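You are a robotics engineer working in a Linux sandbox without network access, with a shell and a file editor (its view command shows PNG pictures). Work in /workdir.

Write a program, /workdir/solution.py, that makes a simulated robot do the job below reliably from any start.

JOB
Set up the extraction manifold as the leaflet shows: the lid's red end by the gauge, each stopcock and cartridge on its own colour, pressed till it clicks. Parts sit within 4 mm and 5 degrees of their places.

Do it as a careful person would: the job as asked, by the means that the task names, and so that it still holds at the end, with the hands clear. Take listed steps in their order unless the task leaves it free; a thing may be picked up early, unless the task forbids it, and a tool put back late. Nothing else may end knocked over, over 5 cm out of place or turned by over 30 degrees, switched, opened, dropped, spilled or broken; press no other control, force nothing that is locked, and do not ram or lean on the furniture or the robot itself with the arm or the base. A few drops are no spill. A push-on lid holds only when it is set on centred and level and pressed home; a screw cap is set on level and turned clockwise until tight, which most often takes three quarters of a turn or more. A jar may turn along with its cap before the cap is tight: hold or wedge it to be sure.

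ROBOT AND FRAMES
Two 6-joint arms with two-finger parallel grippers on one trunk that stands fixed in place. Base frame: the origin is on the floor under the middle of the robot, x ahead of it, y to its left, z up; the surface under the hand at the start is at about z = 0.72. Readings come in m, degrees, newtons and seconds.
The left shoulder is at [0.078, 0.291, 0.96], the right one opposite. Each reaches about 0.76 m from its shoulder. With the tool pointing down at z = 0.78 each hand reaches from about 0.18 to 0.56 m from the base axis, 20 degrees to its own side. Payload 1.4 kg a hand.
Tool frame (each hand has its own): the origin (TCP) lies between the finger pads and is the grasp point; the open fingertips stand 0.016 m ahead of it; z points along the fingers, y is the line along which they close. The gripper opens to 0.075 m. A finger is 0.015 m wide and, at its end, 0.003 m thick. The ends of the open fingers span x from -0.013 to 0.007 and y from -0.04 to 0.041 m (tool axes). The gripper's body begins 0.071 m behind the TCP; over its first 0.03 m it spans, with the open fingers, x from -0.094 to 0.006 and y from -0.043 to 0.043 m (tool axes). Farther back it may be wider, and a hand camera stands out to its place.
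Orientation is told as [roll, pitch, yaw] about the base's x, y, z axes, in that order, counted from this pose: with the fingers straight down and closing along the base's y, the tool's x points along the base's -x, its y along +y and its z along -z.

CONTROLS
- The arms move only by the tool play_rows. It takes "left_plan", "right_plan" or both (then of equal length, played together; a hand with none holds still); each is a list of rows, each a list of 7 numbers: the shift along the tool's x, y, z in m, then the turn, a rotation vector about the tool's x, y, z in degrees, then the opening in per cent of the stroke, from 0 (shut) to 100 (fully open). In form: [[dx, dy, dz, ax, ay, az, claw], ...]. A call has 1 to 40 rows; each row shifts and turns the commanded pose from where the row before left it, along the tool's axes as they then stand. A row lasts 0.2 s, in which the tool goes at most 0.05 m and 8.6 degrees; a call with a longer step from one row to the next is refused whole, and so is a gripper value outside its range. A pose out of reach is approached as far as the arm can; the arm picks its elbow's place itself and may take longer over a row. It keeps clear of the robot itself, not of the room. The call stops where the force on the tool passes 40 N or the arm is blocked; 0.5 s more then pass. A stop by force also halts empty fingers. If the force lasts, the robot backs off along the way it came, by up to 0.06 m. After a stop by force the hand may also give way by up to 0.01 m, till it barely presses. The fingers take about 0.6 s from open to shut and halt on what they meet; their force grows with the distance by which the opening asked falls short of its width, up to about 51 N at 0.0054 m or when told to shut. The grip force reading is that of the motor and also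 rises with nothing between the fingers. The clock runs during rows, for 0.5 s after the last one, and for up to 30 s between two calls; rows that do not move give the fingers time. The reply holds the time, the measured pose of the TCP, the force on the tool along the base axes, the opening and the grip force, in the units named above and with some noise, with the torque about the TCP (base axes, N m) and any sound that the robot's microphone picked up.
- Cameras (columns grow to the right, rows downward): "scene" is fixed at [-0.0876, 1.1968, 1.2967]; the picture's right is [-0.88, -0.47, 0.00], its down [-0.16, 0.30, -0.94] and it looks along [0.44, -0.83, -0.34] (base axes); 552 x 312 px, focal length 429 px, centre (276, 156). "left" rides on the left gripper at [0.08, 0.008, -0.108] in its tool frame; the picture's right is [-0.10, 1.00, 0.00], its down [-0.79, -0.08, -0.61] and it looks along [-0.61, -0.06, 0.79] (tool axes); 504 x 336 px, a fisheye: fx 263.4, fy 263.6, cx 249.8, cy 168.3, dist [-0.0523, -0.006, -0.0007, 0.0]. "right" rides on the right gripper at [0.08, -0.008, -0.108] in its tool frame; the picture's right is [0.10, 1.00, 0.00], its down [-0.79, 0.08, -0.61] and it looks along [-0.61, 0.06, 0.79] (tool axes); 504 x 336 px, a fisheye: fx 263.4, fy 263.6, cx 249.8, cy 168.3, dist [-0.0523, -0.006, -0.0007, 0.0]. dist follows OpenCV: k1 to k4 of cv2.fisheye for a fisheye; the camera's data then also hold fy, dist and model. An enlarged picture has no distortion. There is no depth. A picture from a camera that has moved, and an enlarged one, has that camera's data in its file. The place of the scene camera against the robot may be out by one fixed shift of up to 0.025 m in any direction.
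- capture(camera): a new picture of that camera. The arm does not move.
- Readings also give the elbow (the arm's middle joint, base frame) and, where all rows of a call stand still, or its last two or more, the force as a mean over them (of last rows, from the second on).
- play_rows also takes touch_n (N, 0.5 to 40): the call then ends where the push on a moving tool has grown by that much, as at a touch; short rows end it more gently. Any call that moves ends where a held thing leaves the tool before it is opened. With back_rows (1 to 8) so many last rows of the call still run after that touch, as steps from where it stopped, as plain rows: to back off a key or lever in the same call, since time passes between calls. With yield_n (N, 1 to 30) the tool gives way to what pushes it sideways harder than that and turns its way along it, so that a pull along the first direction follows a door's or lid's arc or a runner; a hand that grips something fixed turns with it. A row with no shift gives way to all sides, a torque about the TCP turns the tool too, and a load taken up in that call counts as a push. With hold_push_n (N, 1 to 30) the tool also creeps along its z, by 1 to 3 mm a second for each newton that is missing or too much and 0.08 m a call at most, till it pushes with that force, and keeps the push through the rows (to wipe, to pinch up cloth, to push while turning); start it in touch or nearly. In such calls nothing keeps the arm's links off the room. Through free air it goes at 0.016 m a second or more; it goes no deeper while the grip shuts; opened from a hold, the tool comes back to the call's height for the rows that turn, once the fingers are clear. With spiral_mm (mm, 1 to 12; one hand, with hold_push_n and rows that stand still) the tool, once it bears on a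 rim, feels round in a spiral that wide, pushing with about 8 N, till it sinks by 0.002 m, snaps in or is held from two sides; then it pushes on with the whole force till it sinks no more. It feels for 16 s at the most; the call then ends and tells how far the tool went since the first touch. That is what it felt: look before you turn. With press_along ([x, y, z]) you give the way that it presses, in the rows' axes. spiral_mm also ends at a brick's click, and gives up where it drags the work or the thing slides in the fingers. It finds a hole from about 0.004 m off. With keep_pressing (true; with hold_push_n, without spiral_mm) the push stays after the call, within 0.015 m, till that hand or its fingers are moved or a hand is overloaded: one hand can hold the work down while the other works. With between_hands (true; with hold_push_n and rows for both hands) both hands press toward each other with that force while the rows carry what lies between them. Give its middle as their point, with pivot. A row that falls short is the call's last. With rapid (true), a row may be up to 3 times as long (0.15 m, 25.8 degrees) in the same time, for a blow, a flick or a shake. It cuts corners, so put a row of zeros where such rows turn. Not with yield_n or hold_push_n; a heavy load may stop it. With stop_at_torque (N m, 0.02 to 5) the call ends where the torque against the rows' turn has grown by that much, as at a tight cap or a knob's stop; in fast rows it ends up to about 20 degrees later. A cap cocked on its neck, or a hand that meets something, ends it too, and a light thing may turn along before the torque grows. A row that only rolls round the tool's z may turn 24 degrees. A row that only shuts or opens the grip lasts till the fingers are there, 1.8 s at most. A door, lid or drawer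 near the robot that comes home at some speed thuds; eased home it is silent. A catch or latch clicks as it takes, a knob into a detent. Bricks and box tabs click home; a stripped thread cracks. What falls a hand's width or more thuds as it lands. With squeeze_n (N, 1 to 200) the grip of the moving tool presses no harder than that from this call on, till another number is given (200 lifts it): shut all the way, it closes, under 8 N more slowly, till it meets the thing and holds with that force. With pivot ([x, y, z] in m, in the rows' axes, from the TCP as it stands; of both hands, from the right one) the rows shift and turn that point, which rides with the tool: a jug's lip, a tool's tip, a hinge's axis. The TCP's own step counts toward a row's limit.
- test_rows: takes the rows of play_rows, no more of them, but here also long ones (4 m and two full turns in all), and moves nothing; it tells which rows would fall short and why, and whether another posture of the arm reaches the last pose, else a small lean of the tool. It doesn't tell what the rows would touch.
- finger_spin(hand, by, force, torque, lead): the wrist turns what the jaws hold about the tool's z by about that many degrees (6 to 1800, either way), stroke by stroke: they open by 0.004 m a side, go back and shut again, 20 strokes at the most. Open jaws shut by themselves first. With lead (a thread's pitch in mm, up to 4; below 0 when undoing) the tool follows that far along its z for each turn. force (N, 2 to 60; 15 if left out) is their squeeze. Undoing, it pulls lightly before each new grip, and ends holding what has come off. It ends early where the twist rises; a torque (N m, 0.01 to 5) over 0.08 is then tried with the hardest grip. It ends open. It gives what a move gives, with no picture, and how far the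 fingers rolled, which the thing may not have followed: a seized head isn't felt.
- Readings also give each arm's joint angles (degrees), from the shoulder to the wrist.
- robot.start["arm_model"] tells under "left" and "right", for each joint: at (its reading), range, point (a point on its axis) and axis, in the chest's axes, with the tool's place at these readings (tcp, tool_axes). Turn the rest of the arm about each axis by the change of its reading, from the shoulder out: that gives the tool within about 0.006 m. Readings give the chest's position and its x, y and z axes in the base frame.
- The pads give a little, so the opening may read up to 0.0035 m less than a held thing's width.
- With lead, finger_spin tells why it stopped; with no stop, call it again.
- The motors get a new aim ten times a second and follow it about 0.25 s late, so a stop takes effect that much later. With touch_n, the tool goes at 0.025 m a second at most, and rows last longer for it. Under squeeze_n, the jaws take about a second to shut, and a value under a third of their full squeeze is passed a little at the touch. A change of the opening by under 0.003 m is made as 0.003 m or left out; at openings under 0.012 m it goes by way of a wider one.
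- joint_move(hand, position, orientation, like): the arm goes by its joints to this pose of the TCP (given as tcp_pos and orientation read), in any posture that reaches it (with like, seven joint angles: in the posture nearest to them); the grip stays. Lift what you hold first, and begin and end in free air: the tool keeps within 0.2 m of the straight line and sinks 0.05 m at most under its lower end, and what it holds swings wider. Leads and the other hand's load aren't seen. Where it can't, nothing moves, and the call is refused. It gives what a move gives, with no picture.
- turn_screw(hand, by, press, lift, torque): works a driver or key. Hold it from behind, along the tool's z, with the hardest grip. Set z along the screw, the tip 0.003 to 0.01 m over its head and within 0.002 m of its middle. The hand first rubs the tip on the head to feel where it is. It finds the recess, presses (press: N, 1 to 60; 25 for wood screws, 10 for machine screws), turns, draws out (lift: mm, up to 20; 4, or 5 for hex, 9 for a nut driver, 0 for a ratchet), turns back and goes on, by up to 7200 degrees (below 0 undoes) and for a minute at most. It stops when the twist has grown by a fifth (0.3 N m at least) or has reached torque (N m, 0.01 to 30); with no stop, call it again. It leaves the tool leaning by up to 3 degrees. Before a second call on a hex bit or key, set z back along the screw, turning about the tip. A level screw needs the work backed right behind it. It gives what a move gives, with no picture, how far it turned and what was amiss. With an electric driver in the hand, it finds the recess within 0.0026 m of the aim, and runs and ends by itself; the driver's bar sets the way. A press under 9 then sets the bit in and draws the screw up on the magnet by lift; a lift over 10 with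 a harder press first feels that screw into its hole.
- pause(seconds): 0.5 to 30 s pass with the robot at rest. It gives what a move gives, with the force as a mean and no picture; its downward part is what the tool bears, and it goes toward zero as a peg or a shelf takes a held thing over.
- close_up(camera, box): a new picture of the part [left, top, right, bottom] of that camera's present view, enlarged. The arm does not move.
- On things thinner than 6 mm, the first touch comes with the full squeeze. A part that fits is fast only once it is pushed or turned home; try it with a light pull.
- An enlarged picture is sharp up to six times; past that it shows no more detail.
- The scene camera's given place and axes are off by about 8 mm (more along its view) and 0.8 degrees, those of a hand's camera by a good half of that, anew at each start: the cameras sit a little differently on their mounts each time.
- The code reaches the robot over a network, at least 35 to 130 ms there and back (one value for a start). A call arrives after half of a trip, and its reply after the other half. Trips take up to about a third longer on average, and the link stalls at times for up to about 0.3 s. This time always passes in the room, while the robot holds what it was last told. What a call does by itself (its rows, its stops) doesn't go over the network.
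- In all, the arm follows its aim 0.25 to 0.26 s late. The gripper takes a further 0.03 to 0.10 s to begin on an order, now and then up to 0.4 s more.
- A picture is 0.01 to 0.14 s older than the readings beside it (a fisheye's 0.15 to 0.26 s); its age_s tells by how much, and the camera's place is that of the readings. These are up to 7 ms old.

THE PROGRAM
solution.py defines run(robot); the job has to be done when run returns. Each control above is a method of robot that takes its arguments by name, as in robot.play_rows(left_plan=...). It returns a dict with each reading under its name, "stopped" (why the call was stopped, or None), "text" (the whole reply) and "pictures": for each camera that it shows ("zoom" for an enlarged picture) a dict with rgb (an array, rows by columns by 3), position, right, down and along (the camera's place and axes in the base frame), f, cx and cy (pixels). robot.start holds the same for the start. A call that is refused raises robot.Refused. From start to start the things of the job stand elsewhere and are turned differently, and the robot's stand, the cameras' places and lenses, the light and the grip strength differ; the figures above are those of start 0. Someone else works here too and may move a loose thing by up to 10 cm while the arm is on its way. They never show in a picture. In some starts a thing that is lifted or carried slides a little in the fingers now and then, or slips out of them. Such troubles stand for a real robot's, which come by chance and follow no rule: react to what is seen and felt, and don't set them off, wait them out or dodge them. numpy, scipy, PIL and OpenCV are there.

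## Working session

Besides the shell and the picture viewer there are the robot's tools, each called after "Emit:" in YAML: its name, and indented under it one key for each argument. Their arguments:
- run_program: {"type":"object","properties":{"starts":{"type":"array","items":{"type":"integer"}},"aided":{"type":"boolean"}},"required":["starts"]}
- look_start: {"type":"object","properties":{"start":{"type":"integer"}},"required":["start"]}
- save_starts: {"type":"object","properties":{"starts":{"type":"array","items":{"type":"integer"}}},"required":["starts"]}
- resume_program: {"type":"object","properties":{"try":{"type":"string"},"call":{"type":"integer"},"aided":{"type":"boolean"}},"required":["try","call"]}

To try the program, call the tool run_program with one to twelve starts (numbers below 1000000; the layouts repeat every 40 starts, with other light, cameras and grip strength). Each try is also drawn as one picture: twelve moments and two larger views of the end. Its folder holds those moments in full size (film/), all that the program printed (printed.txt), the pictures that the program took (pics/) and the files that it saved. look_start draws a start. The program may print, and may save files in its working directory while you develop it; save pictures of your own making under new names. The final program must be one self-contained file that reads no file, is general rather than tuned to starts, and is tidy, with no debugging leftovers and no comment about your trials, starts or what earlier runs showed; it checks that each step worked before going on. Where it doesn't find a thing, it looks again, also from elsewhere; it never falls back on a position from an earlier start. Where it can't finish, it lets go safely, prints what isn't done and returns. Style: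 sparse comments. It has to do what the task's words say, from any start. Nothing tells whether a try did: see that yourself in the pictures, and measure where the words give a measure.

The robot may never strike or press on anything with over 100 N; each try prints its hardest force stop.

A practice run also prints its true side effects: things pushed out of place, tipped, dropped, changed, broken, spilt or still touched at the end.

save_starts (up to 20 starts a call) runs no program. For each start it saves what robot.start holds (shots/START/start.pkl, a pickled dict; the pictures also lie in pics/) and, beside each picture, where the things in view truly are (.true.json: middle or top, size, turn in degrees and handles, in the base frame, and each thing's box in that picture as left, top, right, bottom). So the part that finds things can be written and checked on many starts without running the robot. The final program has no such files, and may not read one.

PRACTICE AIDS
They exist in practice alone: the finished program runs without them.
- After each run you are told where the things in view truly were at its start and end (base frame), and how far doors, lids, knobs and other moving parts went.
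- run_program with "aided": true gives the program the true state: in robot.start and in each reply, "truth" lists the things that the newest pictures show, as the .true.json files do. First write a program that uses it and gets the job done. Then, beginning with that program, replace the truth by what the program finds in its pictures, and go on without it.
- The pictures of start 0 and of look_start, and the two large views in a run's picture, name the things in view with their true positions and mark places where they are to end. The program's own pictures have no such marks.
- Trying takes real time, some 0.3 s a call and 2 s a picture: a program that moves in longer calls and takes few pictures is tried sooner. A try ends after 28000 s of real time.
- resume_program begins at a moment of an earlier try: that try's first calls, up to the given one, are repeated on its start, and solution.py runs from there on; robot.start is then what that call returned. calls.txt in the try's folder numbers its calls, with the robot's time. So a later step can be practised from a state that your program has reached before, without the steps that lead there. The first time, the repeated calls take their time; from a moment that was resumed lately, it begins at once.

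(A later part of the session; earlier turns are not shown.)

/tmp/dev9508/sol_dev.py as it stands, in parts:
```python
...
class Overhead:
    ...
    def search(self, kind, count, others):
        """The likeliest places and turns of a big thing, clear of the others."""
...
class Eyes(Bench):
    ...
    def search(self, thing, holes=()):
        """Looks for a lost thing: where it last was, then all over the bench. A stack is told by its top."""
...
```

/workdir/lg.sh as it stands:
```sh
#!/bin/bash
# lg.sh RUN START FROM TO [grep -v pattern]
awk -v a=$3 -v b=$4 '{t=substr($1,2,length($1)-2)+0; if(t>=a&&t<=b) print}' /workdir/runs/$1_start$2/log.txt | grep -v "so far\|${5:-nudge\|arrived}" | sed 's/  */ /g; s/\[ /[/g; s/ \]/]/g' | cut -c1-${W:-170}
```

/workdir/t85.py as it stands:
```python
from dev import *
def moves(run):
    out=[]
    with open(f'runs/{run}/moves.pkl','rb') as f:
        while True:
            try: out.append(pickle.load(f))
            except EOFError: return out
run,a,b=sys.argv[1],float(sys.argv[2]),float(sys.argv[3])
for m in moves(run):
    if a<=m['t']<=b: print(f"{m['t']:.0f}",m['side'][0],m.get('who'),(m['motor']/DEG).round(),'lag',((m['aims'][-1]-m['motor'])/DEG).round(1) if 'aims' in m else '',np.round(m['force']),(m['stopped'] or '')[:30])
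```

```bash
cd /workdir && cat > t93.py <<'E'
import re,sys,glob,numpy as np,collections
np.set_printoptions(precision=1,suppress=True,linewidth=200)
D=collections.defaultdict(list)
for f in sorted(glob.glob(f'runs/{sys.argv[1]}_start*/log.txt')):
    for l in open(f):
        m=re.search(r'\] LID (\w+).*?\[(.*?)\] \[(.*?)\] TRUE.* z(0\.\d+) .*tilt (\S+)',l)
        if m:
            v=np.r_[np.fromstring(m[2],sep=' '),np.fromstring(m[3],sep=' ')]; z=round(float(m[4])*1000)-846; t=float(m[5])
            D['seated' if z==0 else 'flat' if t<1 else 'pitch' if t<3.5 else 'roll'].append((v,f[9:-8]+l.split()[0]))
for k,L in D.items():
    V=np.array([v for v,_ in L]); print(k,len(V))
    for p in 0,2,10,50,90,98,100: print('  ',p,np.percentile(np.c_[abs(V[:,:2]),V[:,2],abs(V[:,3:])],p,axis=0))
    if k!='seated' and k!='roll':
        for v,n in L: print('     ',n,v)
V=D['seated']
for v,n in V:
    if v[2]>3 or abs(v[4])>1.1 or abs(v[3])>2.2: print('seated?',n,v)
E
python3 t93.py 020; ./lg.sh 020 12 380 470 | grep -Ev "travel|aimed|anchored|urged" | cut -c1-200 | head -40
```

```text
seated 173
   0 [ 0.   0.  -4.2  0.   0.   0. ]
   2 [ 0.   0.1 -3.3  0.1  0.   0. ]
   10 [ 0.2  0.4 -1.4  0.2  0.1  0.1]
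   50 [1.1 1.6 3.7 1.1 0.5 0.3]
   90 [4.7 4.2 6.  2.1 1.6 1.2]
   98 [7.2 5.7 9.7 2.6 2.3 2.1]
   100 [ 7.8  8.7 10.3  2.8  2.8  2.6]
pitch 4
   0 [6.5 0.  1.7 0.4 1.4 0.3]
   2 [6.6 0.1 1.7 0.4 1.5 0.4]
   10 [6.9 0.4 1.8 0.4 1.8 0.4]
   50 [7.7 1.7 4.8 0.6 3.2 0.8]
   90 [9.9 2.9 8.1 1.3 3.7 1.1]
   98 [10.6  3.1  8.3  1.5  3.7  1.1]
   100 [10.8  3.2  8.4  1.6  3.7  1.1]
      start0[301] [ 6.5 -3.2  1.7  0.8 -3.7 -1.1]
      start0[419] [ 7.8 -2.3  2.2  0.4 -3.7 -0.5]
      start13[242] [-7.7 -1.2  7.4  1.6  1.4 -0.3]
      start6[426] [-10.8   0.    8.4  -0.4   2.8   1.1]
flat 5
   0 [0.3 1.9 6.2 0.9 0.1 0. ]
   2 [0.5 2.1 6.7 1.  0.1 0.1]
   10 [0.9 2.9 8.4 1.3 0.2 0.4]
   50 [ 5.2  5.7 12.9  2.2  0.6  1.1]
   90 [ 9.1 16.6 14.1  2.9  1.   1.4]
   98 [10.8 21.1 14.5  3.   1.2  1.4]
   100 [11.2 22.3 14.7  3.   1.2  1.4]
      start12[151] [-1.8  8.  13.1  2.2  0.6 -1.3]
      start12[373] [11.2 22.3 11.6  3.  -0.2 -1.4]
      start19[475] [ 5.2  1.9  6.2 -0.9 -0.6 -0. ]
      start7[373] [-0.3  4.5 14.7  2.8 -0.1  1.1]
      start9[274] [-5.9  5.7 12.9  1.9 -1.2 -1. ]
roll 35
   0 [ 0.   3.3 -0.1  2.6  0.   0. ]
   2 [0.  3.4 0.3 3.1 0.  0. ]
   10 [0.1 4.9 3.4 4.  0.1 0.1]
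   50 [1.1 7.9 8.7 5.4 0.6 0.6]
   90 [ 5.3 15.8 11.2  7.9  1.4  1.2]
   98 [ 7.2 19.6 13.8  8.9  1.6  1.9]
   100 [ 7.5 22.8 15.5  9.   1.6  2. ]
seated? start0[199] [-0.2 -0.2 -1.3  1.2 -1.7  0.5]
seated? start0[214] [-0.4 -1.  -0.9  1.3 -1.6 -0. ]
seated? start0[228] [-4.4  1.5 -0.2  1.  -1.6 -0.8]
seated? start0[249] [-5.3  3.  -0.5  1.2 -1.4  0.4]
seated? start0[313] [-0.5 -1.7 -2.1  1.3 -1.9 -0.3]
seated? start0[316] [-3.3 -2.  -0.5  0.9 -1.8  0.6]
seated? start0[332] [-3.2 -1.   2.1  1.  -1.6  0.7]
seated? start0[346] [-6.7  7.1 -0.8  1.  -1.5 -0.1]
seated? start0[368] [-7.6  8.7 -2.7  1.2 -1.4 -0.3]
seated? start0[430] [-0.2 -0.7 -4.2 -0.7 -2.  -0.6]
seated? start0[433] [-1.5 -0.3 -3.  -1.1 -2.7 -0.4]
seated? start0[453] [-1.1 -0.7 -3.5 -0.7 -2.8 -0.6]
seated? start0[470] [-2.8 -1.3  3.7  0.1 -2.1 -1.2]
seated? start0[493] [-1.9 -1.4  4.5  0.8 -1.6 -1. ]
seated? start0[502] [-5.4  5.4 -0.5  0.7 -1.6  0.5]
seated? start0[526] [-4.6  2.2 -2.1  0.4 -1.6 -0.6]
seated? start0[539] [-2.3 -3.2  4.3  1.3 -1.  -0.3]
seated? start0[558] [-1.5 -4.4  5.9  1.4 -0.8 -0.4]
seated? start12[200] [-0.2 -1.4  3.9  1.9  0.3  1.6]
seated? start12[246] [ 1.1 -4.1  4.5  1.8 -0.1  0.1]
seated? start12[267] [ 1.  -4.4  4.7  2.  -0.2 -0.1]
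seated? start12[277] [ 1.1 -4.2  4.5  2.3 -0.1 -0.2]
seated? start12[294] [ 1.2 -1.7  4.   2.2  0.2  0.2]
seated? start12[304] [ 0.  -0.9  2.2  2.8 -0.8 -0.5]
seated? start12[328] [-2.1 -1.   2.5  2.6 -1.  -0.5]
seated? start13[355] [ 0.1  0.1  3.   1.2 -0.1  0.1]
seated? start13[440] [ 7.6 -0.8  2.1  2.4 -0.1  0.1]
seated? start13[473] [-1.1 -2.1  4.5  2.   0.1  0.2]
seated? start13[497] [-1.2 -4.1  4.7  2.   0.1  0.4]
seated? start13[512] [-1.4 -2.2  3.1  2.   0.3  0.1]
seated? start13[528] [-1.  -0.6  3.3  1.7  0.2  0.1]
seated? start14[348] [ 0.2  2.3  7.6  0.6 -0.7  0.3]
seated? start15[179] [-0.3  0.4  3.7 -0.8  0.  -0.1]
seated? start15[206] [ 0.1 -0.9  3.9 -0.4  0.1  0.1]
seated? start15[211] [ 0.4 -0.7  4.  -0.6 -0.3  0.3]
seated? start15[223] [ 1.1 -0.8  3.9 -0.2 -0.2  0.2]
seated? start15[232] [ 1.5 -0.9  4.3 -0.7 -0.  -0.2]
seated? start15[249] [-7.8  6.4 10.1 -0.4  0.  -0.2]
seated? start15[263] [-2.6 -0.8  3.1  0.1 -0.5  0.2]
seated? start15[285] [-0.3 -1.4 10.   0.1 -0.3  0.1]
seated? start15[300] [ 5.1 -2.5  6.3 -0.4 -0.1 -0.7]
seated? start15[320] [ 5.6 -1.1  6.3 -0.1 -0.1 -1.2]
seated? start15[370] [ 4.4 -0.5  6.7 -0.1  0.3  0.2]
seated? start15[393] [ 0.1 -0.6 10.3  0.4  0.1  0.4]
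seated? start17[210] [-1.7 -2.5  1.8 -0.1 -1.1 -1.5]
seated? start17[326] [-0.9 -2.1  3.7  0.7 -0.9 -0.2]
seated? start17[337] [-0.8 -1.9  3.4  1.2 -0.8 -0.4]
seated? start17[356] [-0.6 -0.1  3.9  1.9 -0.5  0.1]
seated? start17[367] [ 2.5 -2.7 -1.2  2.8 -0.8 -0. ]
seated? start17[390] [ 3.8 -4.1 -0.8  2.8 -0.6 -0.6]
seated? start17[500] [-0.9 -4.7  5.5  1.8 -0.5 -0.2]
seated? start19[259] [ 1.1  0.4  4.3 -0.6 -0.3  0.5]
seated? start19[278] [ 1.2  1.6  4.1 -0.5 -0.2  0.4]
seated? start19[288] [-0.   1.4  2.5 -1.  -1.2  0.8]
seated? start19[308] [-0.2 -0.2  2.5 -1.1 -1.4  0.8]
seated? start19[340] [-2.  -0.6 -0.8 -2.5 -0.2  0.1]
seated? start19[371] [ 0.5 -0.2  0.4 -0.1 -1.4 -0.2]
seated? start19[385] [ 0.   0.1  4.9 -0.3 -0.8  0.8]
seated? start19[402] [ 0.6  1.7  4.5 -0.3 -0.6  0.6]
seated? start19[540] [-0.   0.9  5.5  0.2 -0.6  0.7]
seated? start19[550] [-1.   2.3  5.  -0.5 -0.6  0.3]
seated? start19[572] [-1.2  1.2  5.7 -0.7 -0.6  0.2]
seated? start19[583] [ 1.6  5.   3.7 -1.1 -0.1 -0.5]
seated? start19[604] [ 0.7  5.5  5.  -1.4  0.2 -0.6]
seated? start5[309] [-2.5  0.6  2.4  2.1 -1.7 -1.6]
seated? start5[329] [-4.7  0.8  0.8  2.3 -2.3 -2. ]
seated? start5[335] [-4.1 -0.4  5.7  1.3 -2.1 -0.2]
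seated? start5[357] [-4.9 -0.7  7.3  0.9 -2.  -0.1]
seated? start5[370] [-3.6  0.8  7.5  1.2 -2.  -1.2]
seated? start5[393] [-2.9 -1.8  8.9  1.2 -2.1 -1.4]
seated? start5[407] [-4.  -2.   6.   1.1 -2.2 -0.2]
seated? start5[431] [-4.7 -1.8  6.   0.9 -2.6 -0.2]
seated? start6[244] [ 0.5  3.   6.7 -0.5  0.2 -0.1]
seated? start6[253] [ 0.1  3.4  5.8 -0.8 -0.1 -0.1]
seated? start6[271] [ 0.3  0.9  5.3 -0.8 -0.2  0.1]
seated? start6[448] [-5.3  0.2  4.5 -0.5  0.9  1.3]
seated? start6[464] [ 2.8  0.3  5.3 -0.8  0.9 -0.6]
seated? start6[489] [ 2.5  4.3  9.  -1.   1.1 -0.5]
seated? start6[505] [ 0.9  1.8  4.3 -1.1 -0.4  0.3]
seated? start6[520] [ 0.3  0.9  5.  -1.3 -0.3  0.2]
seated? start7[197] [-1.8 -3.4  3.7  1.8 -0.3  0.1]
seated? start7[220] [-0.5 -3.6  4.3  1.8 -0.5 -0.4]
seated? start7[229] [-0.3 -1.2  4.2  1.5 -0.8 -0.4]
seated? start7[244] [-0.4 -1.   4.1  1.5 -1.1 -0.5]
seated? start7[330] [-1.3 -1.3  4.3  1.9 -0.7 -0.7]
seated? start7[454] [-0.9 -2.2  5.   1.1 -1.4 -0.6]
seated? start7[474] [-1.8 -4.2  9.7  1.3 -1.6  0.2]
seated? start7[486] [-3.9 -3.   5.5  2.3 -1.4  0.2]
seated? start7[511] [-4.6 -2.6  9.8  2.5 -1.6  0.2]
seated? start7[527] [-3.1 -4.   5.6  1.7 -1.  -0.3]
seated? start7[544] [-1.1 -3.7  5.3  1.4 -0.9 -0.2]
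seated? start7[556] [ 0.3 -3.8  4.   2.2 -0.7 -0.6]
seated? start7[574] [ 0.2 -1.9  4.4  2.2 -0.7 -0.7]
seated? start8[240] [ 1.   3.2  6.2 -0.8  0.2 -0. ]
seated? start8[253] [ 0.3  1.6  3.7 -1.3  0.5 -0.3]
seated? start8[264] [ 0.   1.3  3.9 -1.4  0.4 -0.3]
seated? start8[278] [ 0.1  2.9  5.4 -1.1 -0.2  0.1]
seated? start8[308] [-0.   2.9  5.5 -1.1 -0.   0.1]
seated? start8[322] [-0.4  1.4  3.6 -1.1  0.3 -0.2]
seated? start8[339] [ 0.2 -0.7  4.1 -1.3  0.4 -0.3]
seated? start8[347] [ 1.3 -0.3  4.9 -0.7  0.3 -0.1]
seated? start8[368] [ 2.  -0.4  5.  -0.6  0.4 -0.1]
seated? start8[438] [-0.3  1.8  6.  -1.3  0.5  0.1]
seated? start8[449] [-0.2  3.   5.8 -1.2  0.2  0. ]
seated? start8[468] [-0.5  2.8  5.8 -0.9  0.2 -0. ]
seated? start8[482] [-1.4  1.7  3.9 -1.   0.2 -0.1]
seated? start8[503] [-0.7 -0.3  4.8 -1.2  0.2 -0.2]
seated? start8[512] [-1.  -2.3  3.5 -0.7 -0.3  1.2]
seated? start8[536] [-4.7 -2.1  4.5 -1.1  0.2  1.3]
seated? start9[187] [ 0.8 -4.7  5.3  2.  -0.9 -2.1]
seated? start9[205] [ 0.1 -4.5  5.2  1.8 -1.1 -2. ]
seated? start9[232] [-2.  -0.5  3.1  1.8 -0.8 -0.3]
seated? start9[324] [ 0.3 -4.   5.4  1.9 -0.5 -0.2]
seated? start9[336] [-0.2 -4.2  4.3  2.2 -0.7 -0.4]
seated? start9[348] [-0.1 -4.   3.9  2.  -0.7 -0.5]
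seated? start9[356] [-0.8 -3.5  4.1  1.8 -1.1 -0.5]
seated? start9[374] [-0.9 -3.6  4.4  1.9 -1.1 -0.3]
seated? start9[384] [-0.3 -4.3  4.4  2.3 -0.8 -0.5]
seated? start9[401] [-0.6 -2.4  5.   2.2 -1.1 -0.5]
seated? start9[413] [ 0.8 -3.8  5.8  1.9 -1.8 -1.9]
seated? start9[433] [-0.8 -4.9  6.5  1.8 -2.  -2.5]
[380] push right [-1. 0. 0.] tool z [-0.24 0.48 -0.84] x [-0.05 -0.88 -0.48] gap 8 [29.36 42.89 72.21 36.34 90.27 28.96]
[394] fit30 sight lid q0.72 0.74/347 0.71/404 [-1.48 6.04 -1.93] [-0. -6.06 0.38]
[394] fit30 sight tank q0.50 0.69/43 0.30/30 [0. 2.02 0.66] [-0.17 -0.2 0.22]
[394] SEATED lid [-3.74 0.26 -2.65] [5.85 0.35 0.2]
[394] LID after False [7.47 22.76 8.98] [8.83 0.04 -1.23] TRUE [9.46 31.17 73.] z0.852 yaw -1.0 tilt 6 tank [0.493, 0.111, 0.779] -91.0
[406] watch right -0.3312
[409] fit31 sight lid q0.75 0.68/669 0.89/317 [-2.57 10.38 0.55] [-0.07 -0.07 -0.38]
[409] fit31 sight tank q0.49 0.44/115 0.64/47 [1.81 2.71 -1.64] [0.15 0.1 -0.48]
[409] SEATED lid [-7.89 -4.43 2.61] [0.18 -0.21 0.12]
[409] LID before [-0.51 18.15 10.9] [9.01 -0.18 -1.12] TRUE [9.46 31.17 73.] z0.852 yaw -1.0 tilt 6 tank [0.493, 0.111, 0.779] -91.0
[416] push left [0.01 -1. -0.] tool z [0.27 0.05 -0.96] x [0.96 -0. 0.27] gap 7 [11.79 57.92 46.48 73.33 75.43 101.58]
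[423] fit32 sight lid q0.40 0.55/725 0.08/329 [-1.31 -0.61 -0.64] [0.66 1. 0.87]
[423] fit32 sight tank q0.04 0.05/76 0.01/45 [-1.46 0.18 1.18] [0.02 0.05 0.32]
[423] TROUBLE the tank is not where it was [0.52 0.11 0.85]
[425] watch left -0.4382
[429] watch left -0.2262
[433] watch right -1.701
[439] fit33 search lid q0.73 0.79/299 0.71/307 0.70/457 [-21.22 -1.07 -5.75] [-0.38 6.02 1.25]
[439] leg left 1.047 tilt 10 [-3.63 -1.1 36.11] w0.028 to tank [0.48 0.11 0.83]
[448] fit34 spot lid q0.84 [1.17 2.76 -2.21] [0.27 0.51 -0.23]
[450] fit35 spot lid q0.83 0.85/286 0.83/297 [-0.25 -0.64 -0.25] [-0.04 -0.01 0.02]
[456] shut 0.0285 [-1.85 0. -0.21] 0.01396
[458] fit36 hold lid q0.77 [1.04 0.88 -0.81] [0.09 -4.32 -0.1]
[458] seat 1.786 tank 0 0
[460] watch right 0.2269
[464] fit37 sight lid q0.67 0.62/532 0.79/277 [-0.06 0.11 0.11] [0.1 0.1 -0.07]
[464] fit37 sight tank q0.03 0.03/207 [0.87 0.52 0.2] [0.01 0.01 -0.12]
[464] TROUBLE the tank is not where it was [0.49 0.1 0.88]
[464] watch right -1.839
[470] watch right -1.533
```

```bash
cd /workdir && cat > t94.py <<'E'
import re,sys,glob,numpy as np
np.set_printoptions(precision=0,suppress=True,linewidth=200)
for f in sorted(glob.glob(f'runs/{sys.argv[1]}_start*/log.txt')):
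    first=True; o=f[9:-8]; off=''
    for l in open(f):
        if 'OFFSET' in l: off=re.sub(r'\s','',l.split('OFFSET')[1]); first=True
        if 'lowered' in l: low=np.fromstring(l.split('[')[2].split(']')[0],sep=' ')
        m=re.search(r'\] LID (\w+).*?\[(.*?)\] \[(.*?)\] TRUE \[(.*?)\] z(0\.\d+) yaw (\S+) tilt (\S+)',l)
        if m and first:
            d=np.fromstring(m[4],sep=' '); d[:2]=abs(d[:2])*0+d[:2]*(-1 if abs(float(m[6]))>90 else 1)-(10.5,11); d[2]-=67
            o+=f" | felt{low} true{d} y{(float(m[6])+90)%180-90:.0f} t{m[7]}"; first=False
    print(o)
E
python3 t94.py 020; ./lg.sh 020 12 328 375 | grep -Ev "travel|anchored|urged" | cut -c1-200 | head -40; python3 t85.py 020_start12 345 362
```

```text
start0 | felt[-3. -2.  4.] true[-0.  0.  0.] y1 t0 | felt[6. 2. 7.] true[ 8. -0.  4.] y0 t2 | felt[1. 0. 5.] true[ 7. -0.  4.] y0 t2
start12 | felt[ 3.  3. 10.] true[-5. 10.  8.] y-1 t0 | felt[ 4. -3. 12.] true[ 6. 21.  8.] y-2 t0
start13 | felt[0. 1. 6.] true[-7.  1.  4.] y0 t2 | felt[-3. -0.  2.] true[-1.  0.  0.] y0 t0
start14 | felt[ 5. -0. 11.] true[-21. -33.   5.] y1 t5 | felt[ 1. -2. 12.] true[-21. -30.   5.] y0 t5
start15 | felt[ 1.  1. -1.] true[-1. -1.  0.] y0 t0 | felt[ 1. -1. -2.] true[-1. -0.  0.] y0 t0
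start17 | felt[-2. -2. -2.] true[ 0. -0.  0.] y1 t0 | felt[5. 1. 9.] true[-1.  7.  5.] y1 t5 | felt[ 5.  0. 12.] true[ 0. 14.  5.] y0 t6
start19 | felt[1. 2. 5.] true[-1.  1.  0.] y-1 t0
start5 | felt[-0.  0. -3.] true[-1. -0.  0.] y1 t0 | felt[ 0. -1.  4.] true[-0. -0.  0.] y0 t0
start6 | felt[ 1. -0. 12.] true[-1. -4.  4.] y0 t5 | felt[-1. -2. 10.] true[-4. -0.  4.] y0 t2
start7 | felt[-0.  1. -1.] true[-1.  1.  0.] y0 t0 | felt[-1. -3.  6.] true[-0. -0.  4.] y1 t5 | felt[ 4.  3. 10.] true[4. 6. 8.] y0 t0
start8 | felt[ 1.  1. 11.] true[ 0. -4.  4.] y0 t5 | felt[-3. -1.  3.] true[-1. -1.  0.] y0 t0
start9 | felt[-2.  0.  5.] true[-2.  1.  0.] y0 t0 | felt[ 4.  4. 11.] true[-4.  9.  8.] y0 t0
[328] fit23 sight lid q0.67 0.70/440 0.65/408 [0.2 2.53 -0.06] [0.25 -0.08 0.24]
[328] fit23 sight tank q0.42 0.38/133 0.49/103 [0.54 0.85 -0.45] [0.4 -0.24 0.17]
[328] SEATED lid [-2.13 -0.11 0.37] [-0.15 -0.15 0.06]
[328] LID after False [-2.11 -1. 2.52] [2.59 -0.96 -0.48] TRUE [8.79 12.16 67.] z0.846 yaw 0.0 tilt 0 tank [0.493, 0.111, 0.779] -91.0
[328] CHECKPOINT lid call 225 cpu 23 wall 531
[328] OFFSET [0. 0. 0.]
[328] == lid 0 2.2
[328] leg left 1.05 tilt 20 [-5.41 0. 34.42] w0.028 to tank [0.5 0.11 0.83]
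[335] fit24 spot lid q0.82 [-1.8 2.82 -0.9] [-0.14 1.35 -0.69]
[337] fit25 spot lid q0.81 0.82/270 0.81/310 [2.43 -0.29 -0.06] [-0.09 -0.26 0.09]
[338] aimed 1 [-0.61 -0.91] [0.41 -0.08 -0.09]
[341] aimed 1 [1.2 -0.88] [0.35 -0.83 -0.06]
[344] shut 0.0281 [-1.79 0. -0.69] 0.2874
[346] fit26 hold lid q0.77 [0.58 -0.21 0.37] [0.05 -1.11 0.24]
[346] seat 0.2936 tank 0 0
[348] watch right 0.2723
[351] fit27 sight lid q0.70 0.67/635 0.78/309 [0. -0.01 0.01] [0.02 -0.03 0.]
[351] fit27 sight tank q0.54 0.56/192 [0.79 1.83 -3.14] [-0.2 0.45 -0.51]
[354] aimed 2 [-0.16 0.09] [0.24 0.38 -0.01]
[357] lowered [4.18 -3.07 12.]
[362] fit28 sight lid q0.70 0.64/636 0.81/317 [13.66 -2.73 13.14] [-1.03 -1.85 -2.35]
[362] fit28 sight tank q0.58 0.56/216 0.79/33 [-1.46 0.15 1.16] [-0.49 0.3 -0.27]
[362] SEATED lid [3.23 14.77 12.81] [2.19 -0.41 -2.07]
[370] watch left -0.1945
[373] fit29 sight lid q0.72 0.72/346 0.73/412 [-0.04 -2.43 -1.81] [0.13 -0.75 0.72]
[373] fit29 sight tank q0.61 0.77/76 0.22/24 [-3.09 2.44 -0.1] [-0.05 0.05 0.11]
[373] SEATED lid [4.79 3.43 -1.62] [0.78 0.21 0.61]
[373] LID before [11.2 22.27 11.63] [2.98 -0.23 -1.45] TRUE [16.44 32.29 75.] z0.854 yaw -2.0 tilt 0 tank [0.493, 0.111, 0.779] -91.0
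346 l follow [ 21.  48.  53.  73.  70. -63.] lag [-0.3 -3.3 -1.8  0.4 -0.5 -0.2] [-2.  1. -8.] 
348 l None [ 22.  49.  54.  68.  71. -61.] lag  [ 1.  0. -0.] 
351 r None [ 42.  -0. 120.  14.  91.  85.] lag  [ 0. -1.  2.] 
352 l nudge [ 22.  49.  52.  69.  70. -62.] lag [-0.7 -0.3 -1.2  0.2 -1.4 -1.2] [-10.   3.  -6.] 
354 l nudge [ 21.  49.  52.  69.  70. -62.] lag [-0.7 -0.3 -1.2  0.4 -1.3 -1.1] [-8.  2. -6.] 
356 l follow [ 21.  52.  52.  70.  70. -63.] lag [-0.4  0.6 -0.6 -0.7 -0.7 -0.3] [-7.  2. -1.] 
357 l press [ 21.  52.  52.  69.  70. -63.] lag [-0.5  2.3  4.1 -2.8  1.2  0.9] [ 2. -1. 13.] 
358 l press [ 22.  54.  50.  69.  70. -62.] lag [ 0.1  1.7  1.  -1.5  0.7  0.7] [-12.   4.   3.] 
360 l grip [ 22.  54.  49.  70.  70. -62.] lag [ 0.   1.2  1.7 -1.9  0.7  0.3] [-11.   4.   2.] 
362 l follow [ 22.  55.  43.  75.  70. -62.] lag [-0.1  0.4  0.1  0.   0.3  0.1] [-11.   4.  -3.] 
```

```bash
cd /workdir && cat > t95.py <<'E'
import re,sys,glob
for f in sorted(glob.glob(f'runs/{sys.argv[1]}_start*/log.txt')):
    for l in open(f):
        if ' push ' in l and 'tool z' in l:
            m=re.search(r'push (\w)\w+ \[(.*?)\] tool z \[(.*?)\].*gap (\d+)',l); w=[round(float(x)) for x in m.group(2).split()]; cur=m.group(1)+('+x' if w[0]>0 else '-x' if w[0]<0 else '+y' if w[1]>0 else '-y')+' g'+m[4]; tr=''
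        if 'urged' in l: a=l.split(); tr+=f" {float(a[2]):.1f}:{float(a[3]):.0f}"; dz=float(a[4])
        if 'LID' in l:
            z=re.search(r'TRUE \[(.*?)\] z(0\.\d+) .*tilt (\S+) tank (.*)',l); d=[float(x) for x in z[1].split()]; zz=f"{round(float(z[2])*1000)-846}/{z[3]}"
            if 'before' in l: b,d0,tk=zz,d,z[4]
            elif b!='0/0' or sys.argv[2:] and 'True' in l: print(f[9:-8],l.split()[0],b,zz,cur,f"moved {d[0]-d0[0]:.0f},{d[1]-d0[1]:.0f}",tr,f"dz{dz:.0f}",'TANK' if tk!=z[4] else '')
E
python3 t95.py 020 1; ./lg.sh 020 12 416 620 | grep -E "TROUBLE|search|urged|sight tank" | cut -c1-150 | head -30
```

```text
start0 [313] 4/2 0/0 l-x g6 moved -9,0  0.0:2 0.6:1 dz-0 
start0 [430] 4/2 0/0 l-x g6 moved -8,0  0.0:2 dz2 
start0 [493] 0/0 0/0 l+y g8 moved 0,1  0.0:7 1.0:6 1.9:6 2.8:5 3.5:4 4.1:4 4.7:4 5.3:3 5.9:2 dz-2 
start12 [175] 8/0 5/5 l+x g6 moved 5,-1  0.0:7 1.2:5 2.0:4 2.7:4 3.5:4 4.1:4 4.7:3 5.3:3 5.9:3 dz-0 
start12 [200] 5/5 0/0 l-y g7 moved 0,-10  0.0:2 dz2 
start12 [230] 0/0 0/0 l-y g6 moved 0,0  0.0:7 1.0:6 1.8:6 2.5:5 3.2:5 3.9:5 4.6:5 5.2:3 5.8:-0 dz2 
start12 [267] 0/0 0/0 l-y g8 moved 0,0  0.0:5 0.7:4 1.3:4 1.9:3 2.5:3 3.1:2 3.7:2 4.3:2 dz2 
start12 [394] 8/0 6/6 r-x g8 moved -7,-1  0.0:7 1.1:7 2.1:6 3.1:6 4.0:5 4.8:5 5.5:5 dz-1 
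start13 [267] 4/2 0/0 l+x g7 moved 8,-0  0.0:5 0.7:5 1.3:4 1.9:4 2.5:3 3.1:3 3.7:3 4.3:2 4.9:2 5.5:2 dz-1 
start13 [324] 0/0 0/0 r-y g12 moved 0,0  0.0:6 0.8:5 1.6:3 2.2:3 2.8:3 3.4:2 4.0:2 4.6:2 dz3 
start13 [497] 0/0 0/0 r-y g10 moved 1,-2  0.0:5 0.8:5 1.5:4 2.1:4 2.7:4 3.3:3 3.9:3 4.5:2 5.1:2 dz2 
start14 [304] 5/5 5/5 r+x g7 moved -1,1  0.0:6 0.9:6 1.7:5 2.5:5 3.2:4 3.9:4 4.5:3 5.1:4 5.7:3 dz-2 
start14 [348] 5/5 0/0 l+y g7 moved -1,-14  0.0:5 0.9:5 1.8:5 2.6:5 3.4:4 4.1:4 4.7:3 5.3:2 5.9:0 dz1 
start14 [567] 5/5 5/5 r+x g7 moved -1,-0  0.0:7 1.0:5 1.8:5 2.5:5 3.2:4 3.8:4 4.4:4 5.0:3 5.6:3 dz-2 
start14 [609] 5/5 0/0 l+y g7 moved -1,-10  0.0:5 0.8:5 1.7:5 2.4:4 3.1:4 3.8:4 4.4:3 5.0:-10 dz4 
start15 [206] 0/0 0/0 l+x g6 moved 0,0  0.0:3 0.6:4 1.2:4 1.8:3 2.4:3 3.0:2 3.6:2 dz2 
start15 [223] 0/0 0/0 l+x g6 moved 1,0  0.0:4 0.6:3 1.2:2 dz1 
start15 [249] 0/0 0/0 l-x g8 moved -2,-0  0.0:4 0.6:3 1.2:2 1.8:2 2.4:2 3.0:2 dz1 
start15 [393] 0/0 0/0 l+x g6 moved 1,0  0.0:2 0.6:2 1.2:2 1.8:2 dz2 
start15 [421] 0/0 0/0 l+x g6 moved 1,0  0.0:4 0.6:3 1.2:3 1.8:3 2.4:3 3.0:2 dz1 
start17 [297] 5/5 5/5 r-x g6 moved -1,0  0.0:6 0.9:6 1.8:6 2.7:5 3.4:5 4.1:4 4.8:4 5.4:4 6.0:4 dz-1 
start17 [326] 5/5 0/0 l-y g6 moved 2,-8  0.0:5 0.7:5 1.4:4 2.0:4 2.6:-3 dz4 
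start17 [459] 5/6 5/6 r-x g6 moved -2,0  0.0:7 1.0:5 1.8:5 2.5:5 3.2:4 3.8:4 4.4:4 5.0:3 5.6:3 dz-0 
start17 [500] 5/6 0/0 l-y g6 moved -0,-15  0.0:8 1.1:7 2.1:7 3.1:6 4.0:6 4.8:5 5.4:4 dz0 
start19 [205] 0/0 0/0 l+x g6 moved 0,-1  0.0:7 1.0:7 2.0:5 2.7:5 3.5:5 4.1:4 4.8:-29 dz8 
start19 [278] 0/0 0/0 l+y g6 moved 1,1  0.0:4 0.6:4 1.2:4 1.8:3 2.4:2 3.0:2 3.6:1 dz2 
start19 [340] 0/0 0/0 l-x g6 moved -2,-0  0.0:6 0.8:5 1.5:4 2.1:4 2.7:3 3.3:3 3.9:3 4.5:3 5.1:2 5.7:2 dz-2 
start19 [402] 0/0 0/0 l+y g6 moved 0,2  0.0:5 0.6:4 1.3:4 1.9:2 2.5:1 dz2 
start19 [494] 8/0 5/5 l-x g6 moved -4,1  0.0:3 0.6:3 1.2:3 1.8:2 2.4:2 3.0:2 dz-2 
start19 [511] 5/5 5/5 l-x g6 moved -1,-1  0.0:13 1.9:12 3.7:11 5.3:10 dz-5 
start19 [540] 5/5 0/0 l+y g6 moved 1,7  0.0:3 0.6:3 1.2:2 1.8:2 2.4:-4 dz1 
start5 [329] 0/0 0/0 l-x g7 moved -1,1  0.0:4 0.6:3 1.2:3 1.8:3 2.4:3 3.0:1 dz1 
start6 [215] 4/5 4/5 r+x g7 moved 2,-0  0.0:6 0.9:5 1.8:5 2.5:5 3.2:4 3.9:4 4.5:4 5.1:3 5.7:3 dz-1 
start6 [244] 4/5 0/0 l+y g11 moved -1,6  0.0:5 0.7:1 dz2 
start6 [306] 0/0 0/0 l-x g6 moved -1,0  0.0:7 1.1:4 1.8:3 2.4:3 3.0:3 3.6:3 4.2:2 4.8:2 5.4:2 dz-0 
start6 [448] 4/2 0/0 r+x g7 moved 5,-0  0.0:6 0.9:5 1.7:5 2.4:5 3.1:4 3.7:4 4.3:4 4.9:3 5.5:3 dz-1 
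start6 [489] 0/0 0/0 l+y g11 moved 0,2  0.0:6 0.8:5 1.5:4 2.1:4 2.7:3 3.3:3 3.9:3 4.5:3 5.1:2 5.7:2 dz-0 
start6 [555] 0/0 0/0 l-x g6 moved -2,0  0.0:6 1.0:5 1.7:4 2.3:3 2.9:3 3.5:3 4.1:2 4.7:2 5.3:2 dz1 
start7 [301] 4/5 4/5 l-x g11 moved -1,-3  0.0:9 1.3:8 2.5:7 3.5:7 4.5:7 5.4:6 dz-0 TANK
start7 [330] 4/5 0/0 l+y g7 moved 0,4  0.0:10 1.9:9 3.6:8 5.0:7 dz-0 
start7 [391] 8/0 5/5 l-x g10 moved -5,-1  0.0:3 0.6:3 1.2:2 1.8:2 2.4:1 dz1 
start7 [423] 5/5 5/5 l+x g11 moved 2,-0  0.0:11 1.5:10 3.0:10 4.3:10 5.7:9 dz1 
start7 [451] 5/5 0/0 l-y g7 moved -1,-6  0.0:4 0.7:3 1.4:3 2.0:2 2.6:2 3.2:1 dz-1 
start7 [511] 0/0 0/0 l-x g10 moved -1,0  0.0:7 0.9:6 1.9:5 2.5:4 3.1:3 3.7:3 4.3:3 4.9:2 5.5:2 dz0 
start8 [206] 4/5 4/5 r+x g7 moved -0,-1  0.0:10 1.4:9 2.8:8 4.0:7 5.2:7 dz0 
start8 [240] 4/5 0/0 r+y g7 moved -1,6  0.0:6 1.0:6 1.9:6 2.8:4 3.4:3 4.0:3 4.6:3 5.2:3 5.8:1 dz0 
start8 [264] 0/0 0/0 r-y g6 moved 0,0  0.0:1 dz8 
start8 [308] 0/0 0/0 r+y g7 moved 0,0  0.0:6 1.0:6 1.9:6 2.8:5 3.5:5 4.3:-6 dz7 
start8 [468] 0/0 0/0 r+y g7 moved 0,0  0.0:7 1.0:6 1.9:5 2.7:3 3.3:3 3.9:2 dz3 
start9 [292] 8/0 5/6 l+x g8 moved 5,1  0.0:8 1.2:8 2.5:7 3.5:7 4.6:5 5.5:5 dz-1 
start9 [324] 5/6 0/0 r-y g6 moved 0,-11  0.0:2 0.6:2 dz2 
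start9 [348] 0/0 0/0 r+y g8 moved 0,0  0.0:-2 dz8 
start9 [374] 0/0 0/0 r+y g8 moved 0,0  0.0:-1 dz8 
[417] urged 0 3.023 1.951
[419] urged 0.6 1.788 1.731
[423] fit32 sight tank q0.04 0.05/76 0.01/45 [-1.46 0.18 1.18] [0.02 0.05 0.32]
[423] TROUBLE the tank is not where it was [0.52 0.11 0.85]
[439] fit33 search lid q0.73 0.79/299 0.71/307 0.70/457 [-21.22 -1.07 -5.75] [-0.38 6.02 1.25]
[464] fit37 sight tank q0.03 0.03/207 [0.87 0.52 0.2] [0.01 0.01 -0.12]
[464] TROUBLE the tank is not where it was [0.49 0.1 0.88]
[478] fit38 search tank q0.12 0.43/6 0.20/47 0.05/69 [6.02 138.91 3.67] [4.76 -8.23 63.31]
[483] fit39 search tank q0.07 0.07/86 [24.08 -286.91 2.59] [3.99 -8.48 53.6]
[491] fit40 search tank q0.06 0.06/82 [32.45 -190.15 3.] [10.38 -4.83 133.07]
[494] fit41 search tank q0.15 [91.41 75.35 3.5] [-0.4 -9.03 -1.82]
[504] fit42 search tank q0.23 0.08/38 0.28/66 0.29/66 [-35.59 331.77 6.08] [-3.71 -8.49 -43.91]
[522] fit43 search tank q0.17 0.08/68 0.14/67 0.42/34 [-120.02 -346.15 -7.56] [14.18 -0.49 179.28]
[532] fit44 search tank q0.11 0.07/33 0.03/12 0.15/95 [64.16 -412.32 2.21] [-7.97 -6.46 -98.4]
[542] fit45 search tank q0.06 0.01/80 0.02/70 0.19/66 [-88.27 -512.21 0.64] [-0.29 -9.03 -0.38]
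[552] fit46 search tank q0.05 0.07/55 0.08/100 0.01/100 [50.6 -450.28 1.58] [4.83 -8.21 64.12]
[583] fit50 sight tank q0.04 0.04/208 [1.51 2.58 -1.34] [-0.02 -0. -0.33]
[583] TROUBLE the tank is not where it was [0.49 0.1 0.88]
[597] fit51 search tank q0.18 0.03/6 0.45/27 0.11/85 [78.29 133.56 6.32] [-0.96 -9.01 -8.96]
[604] fit52 search tank q0.08 0.06/85 0.09/80 0.08/96 [-3.94 -172.37 4.17] [-5.86 -7.66 -71.33]
[612] fit53 search tank q0.06 0.07/38 0.05/80 [19.14 -159.84 1.73] [8.99 -5.96 115.99]
[615] fit54 search tank q0.23 [93.33 56.12 4.06] [-0.96 -8.99 -8.94]
```

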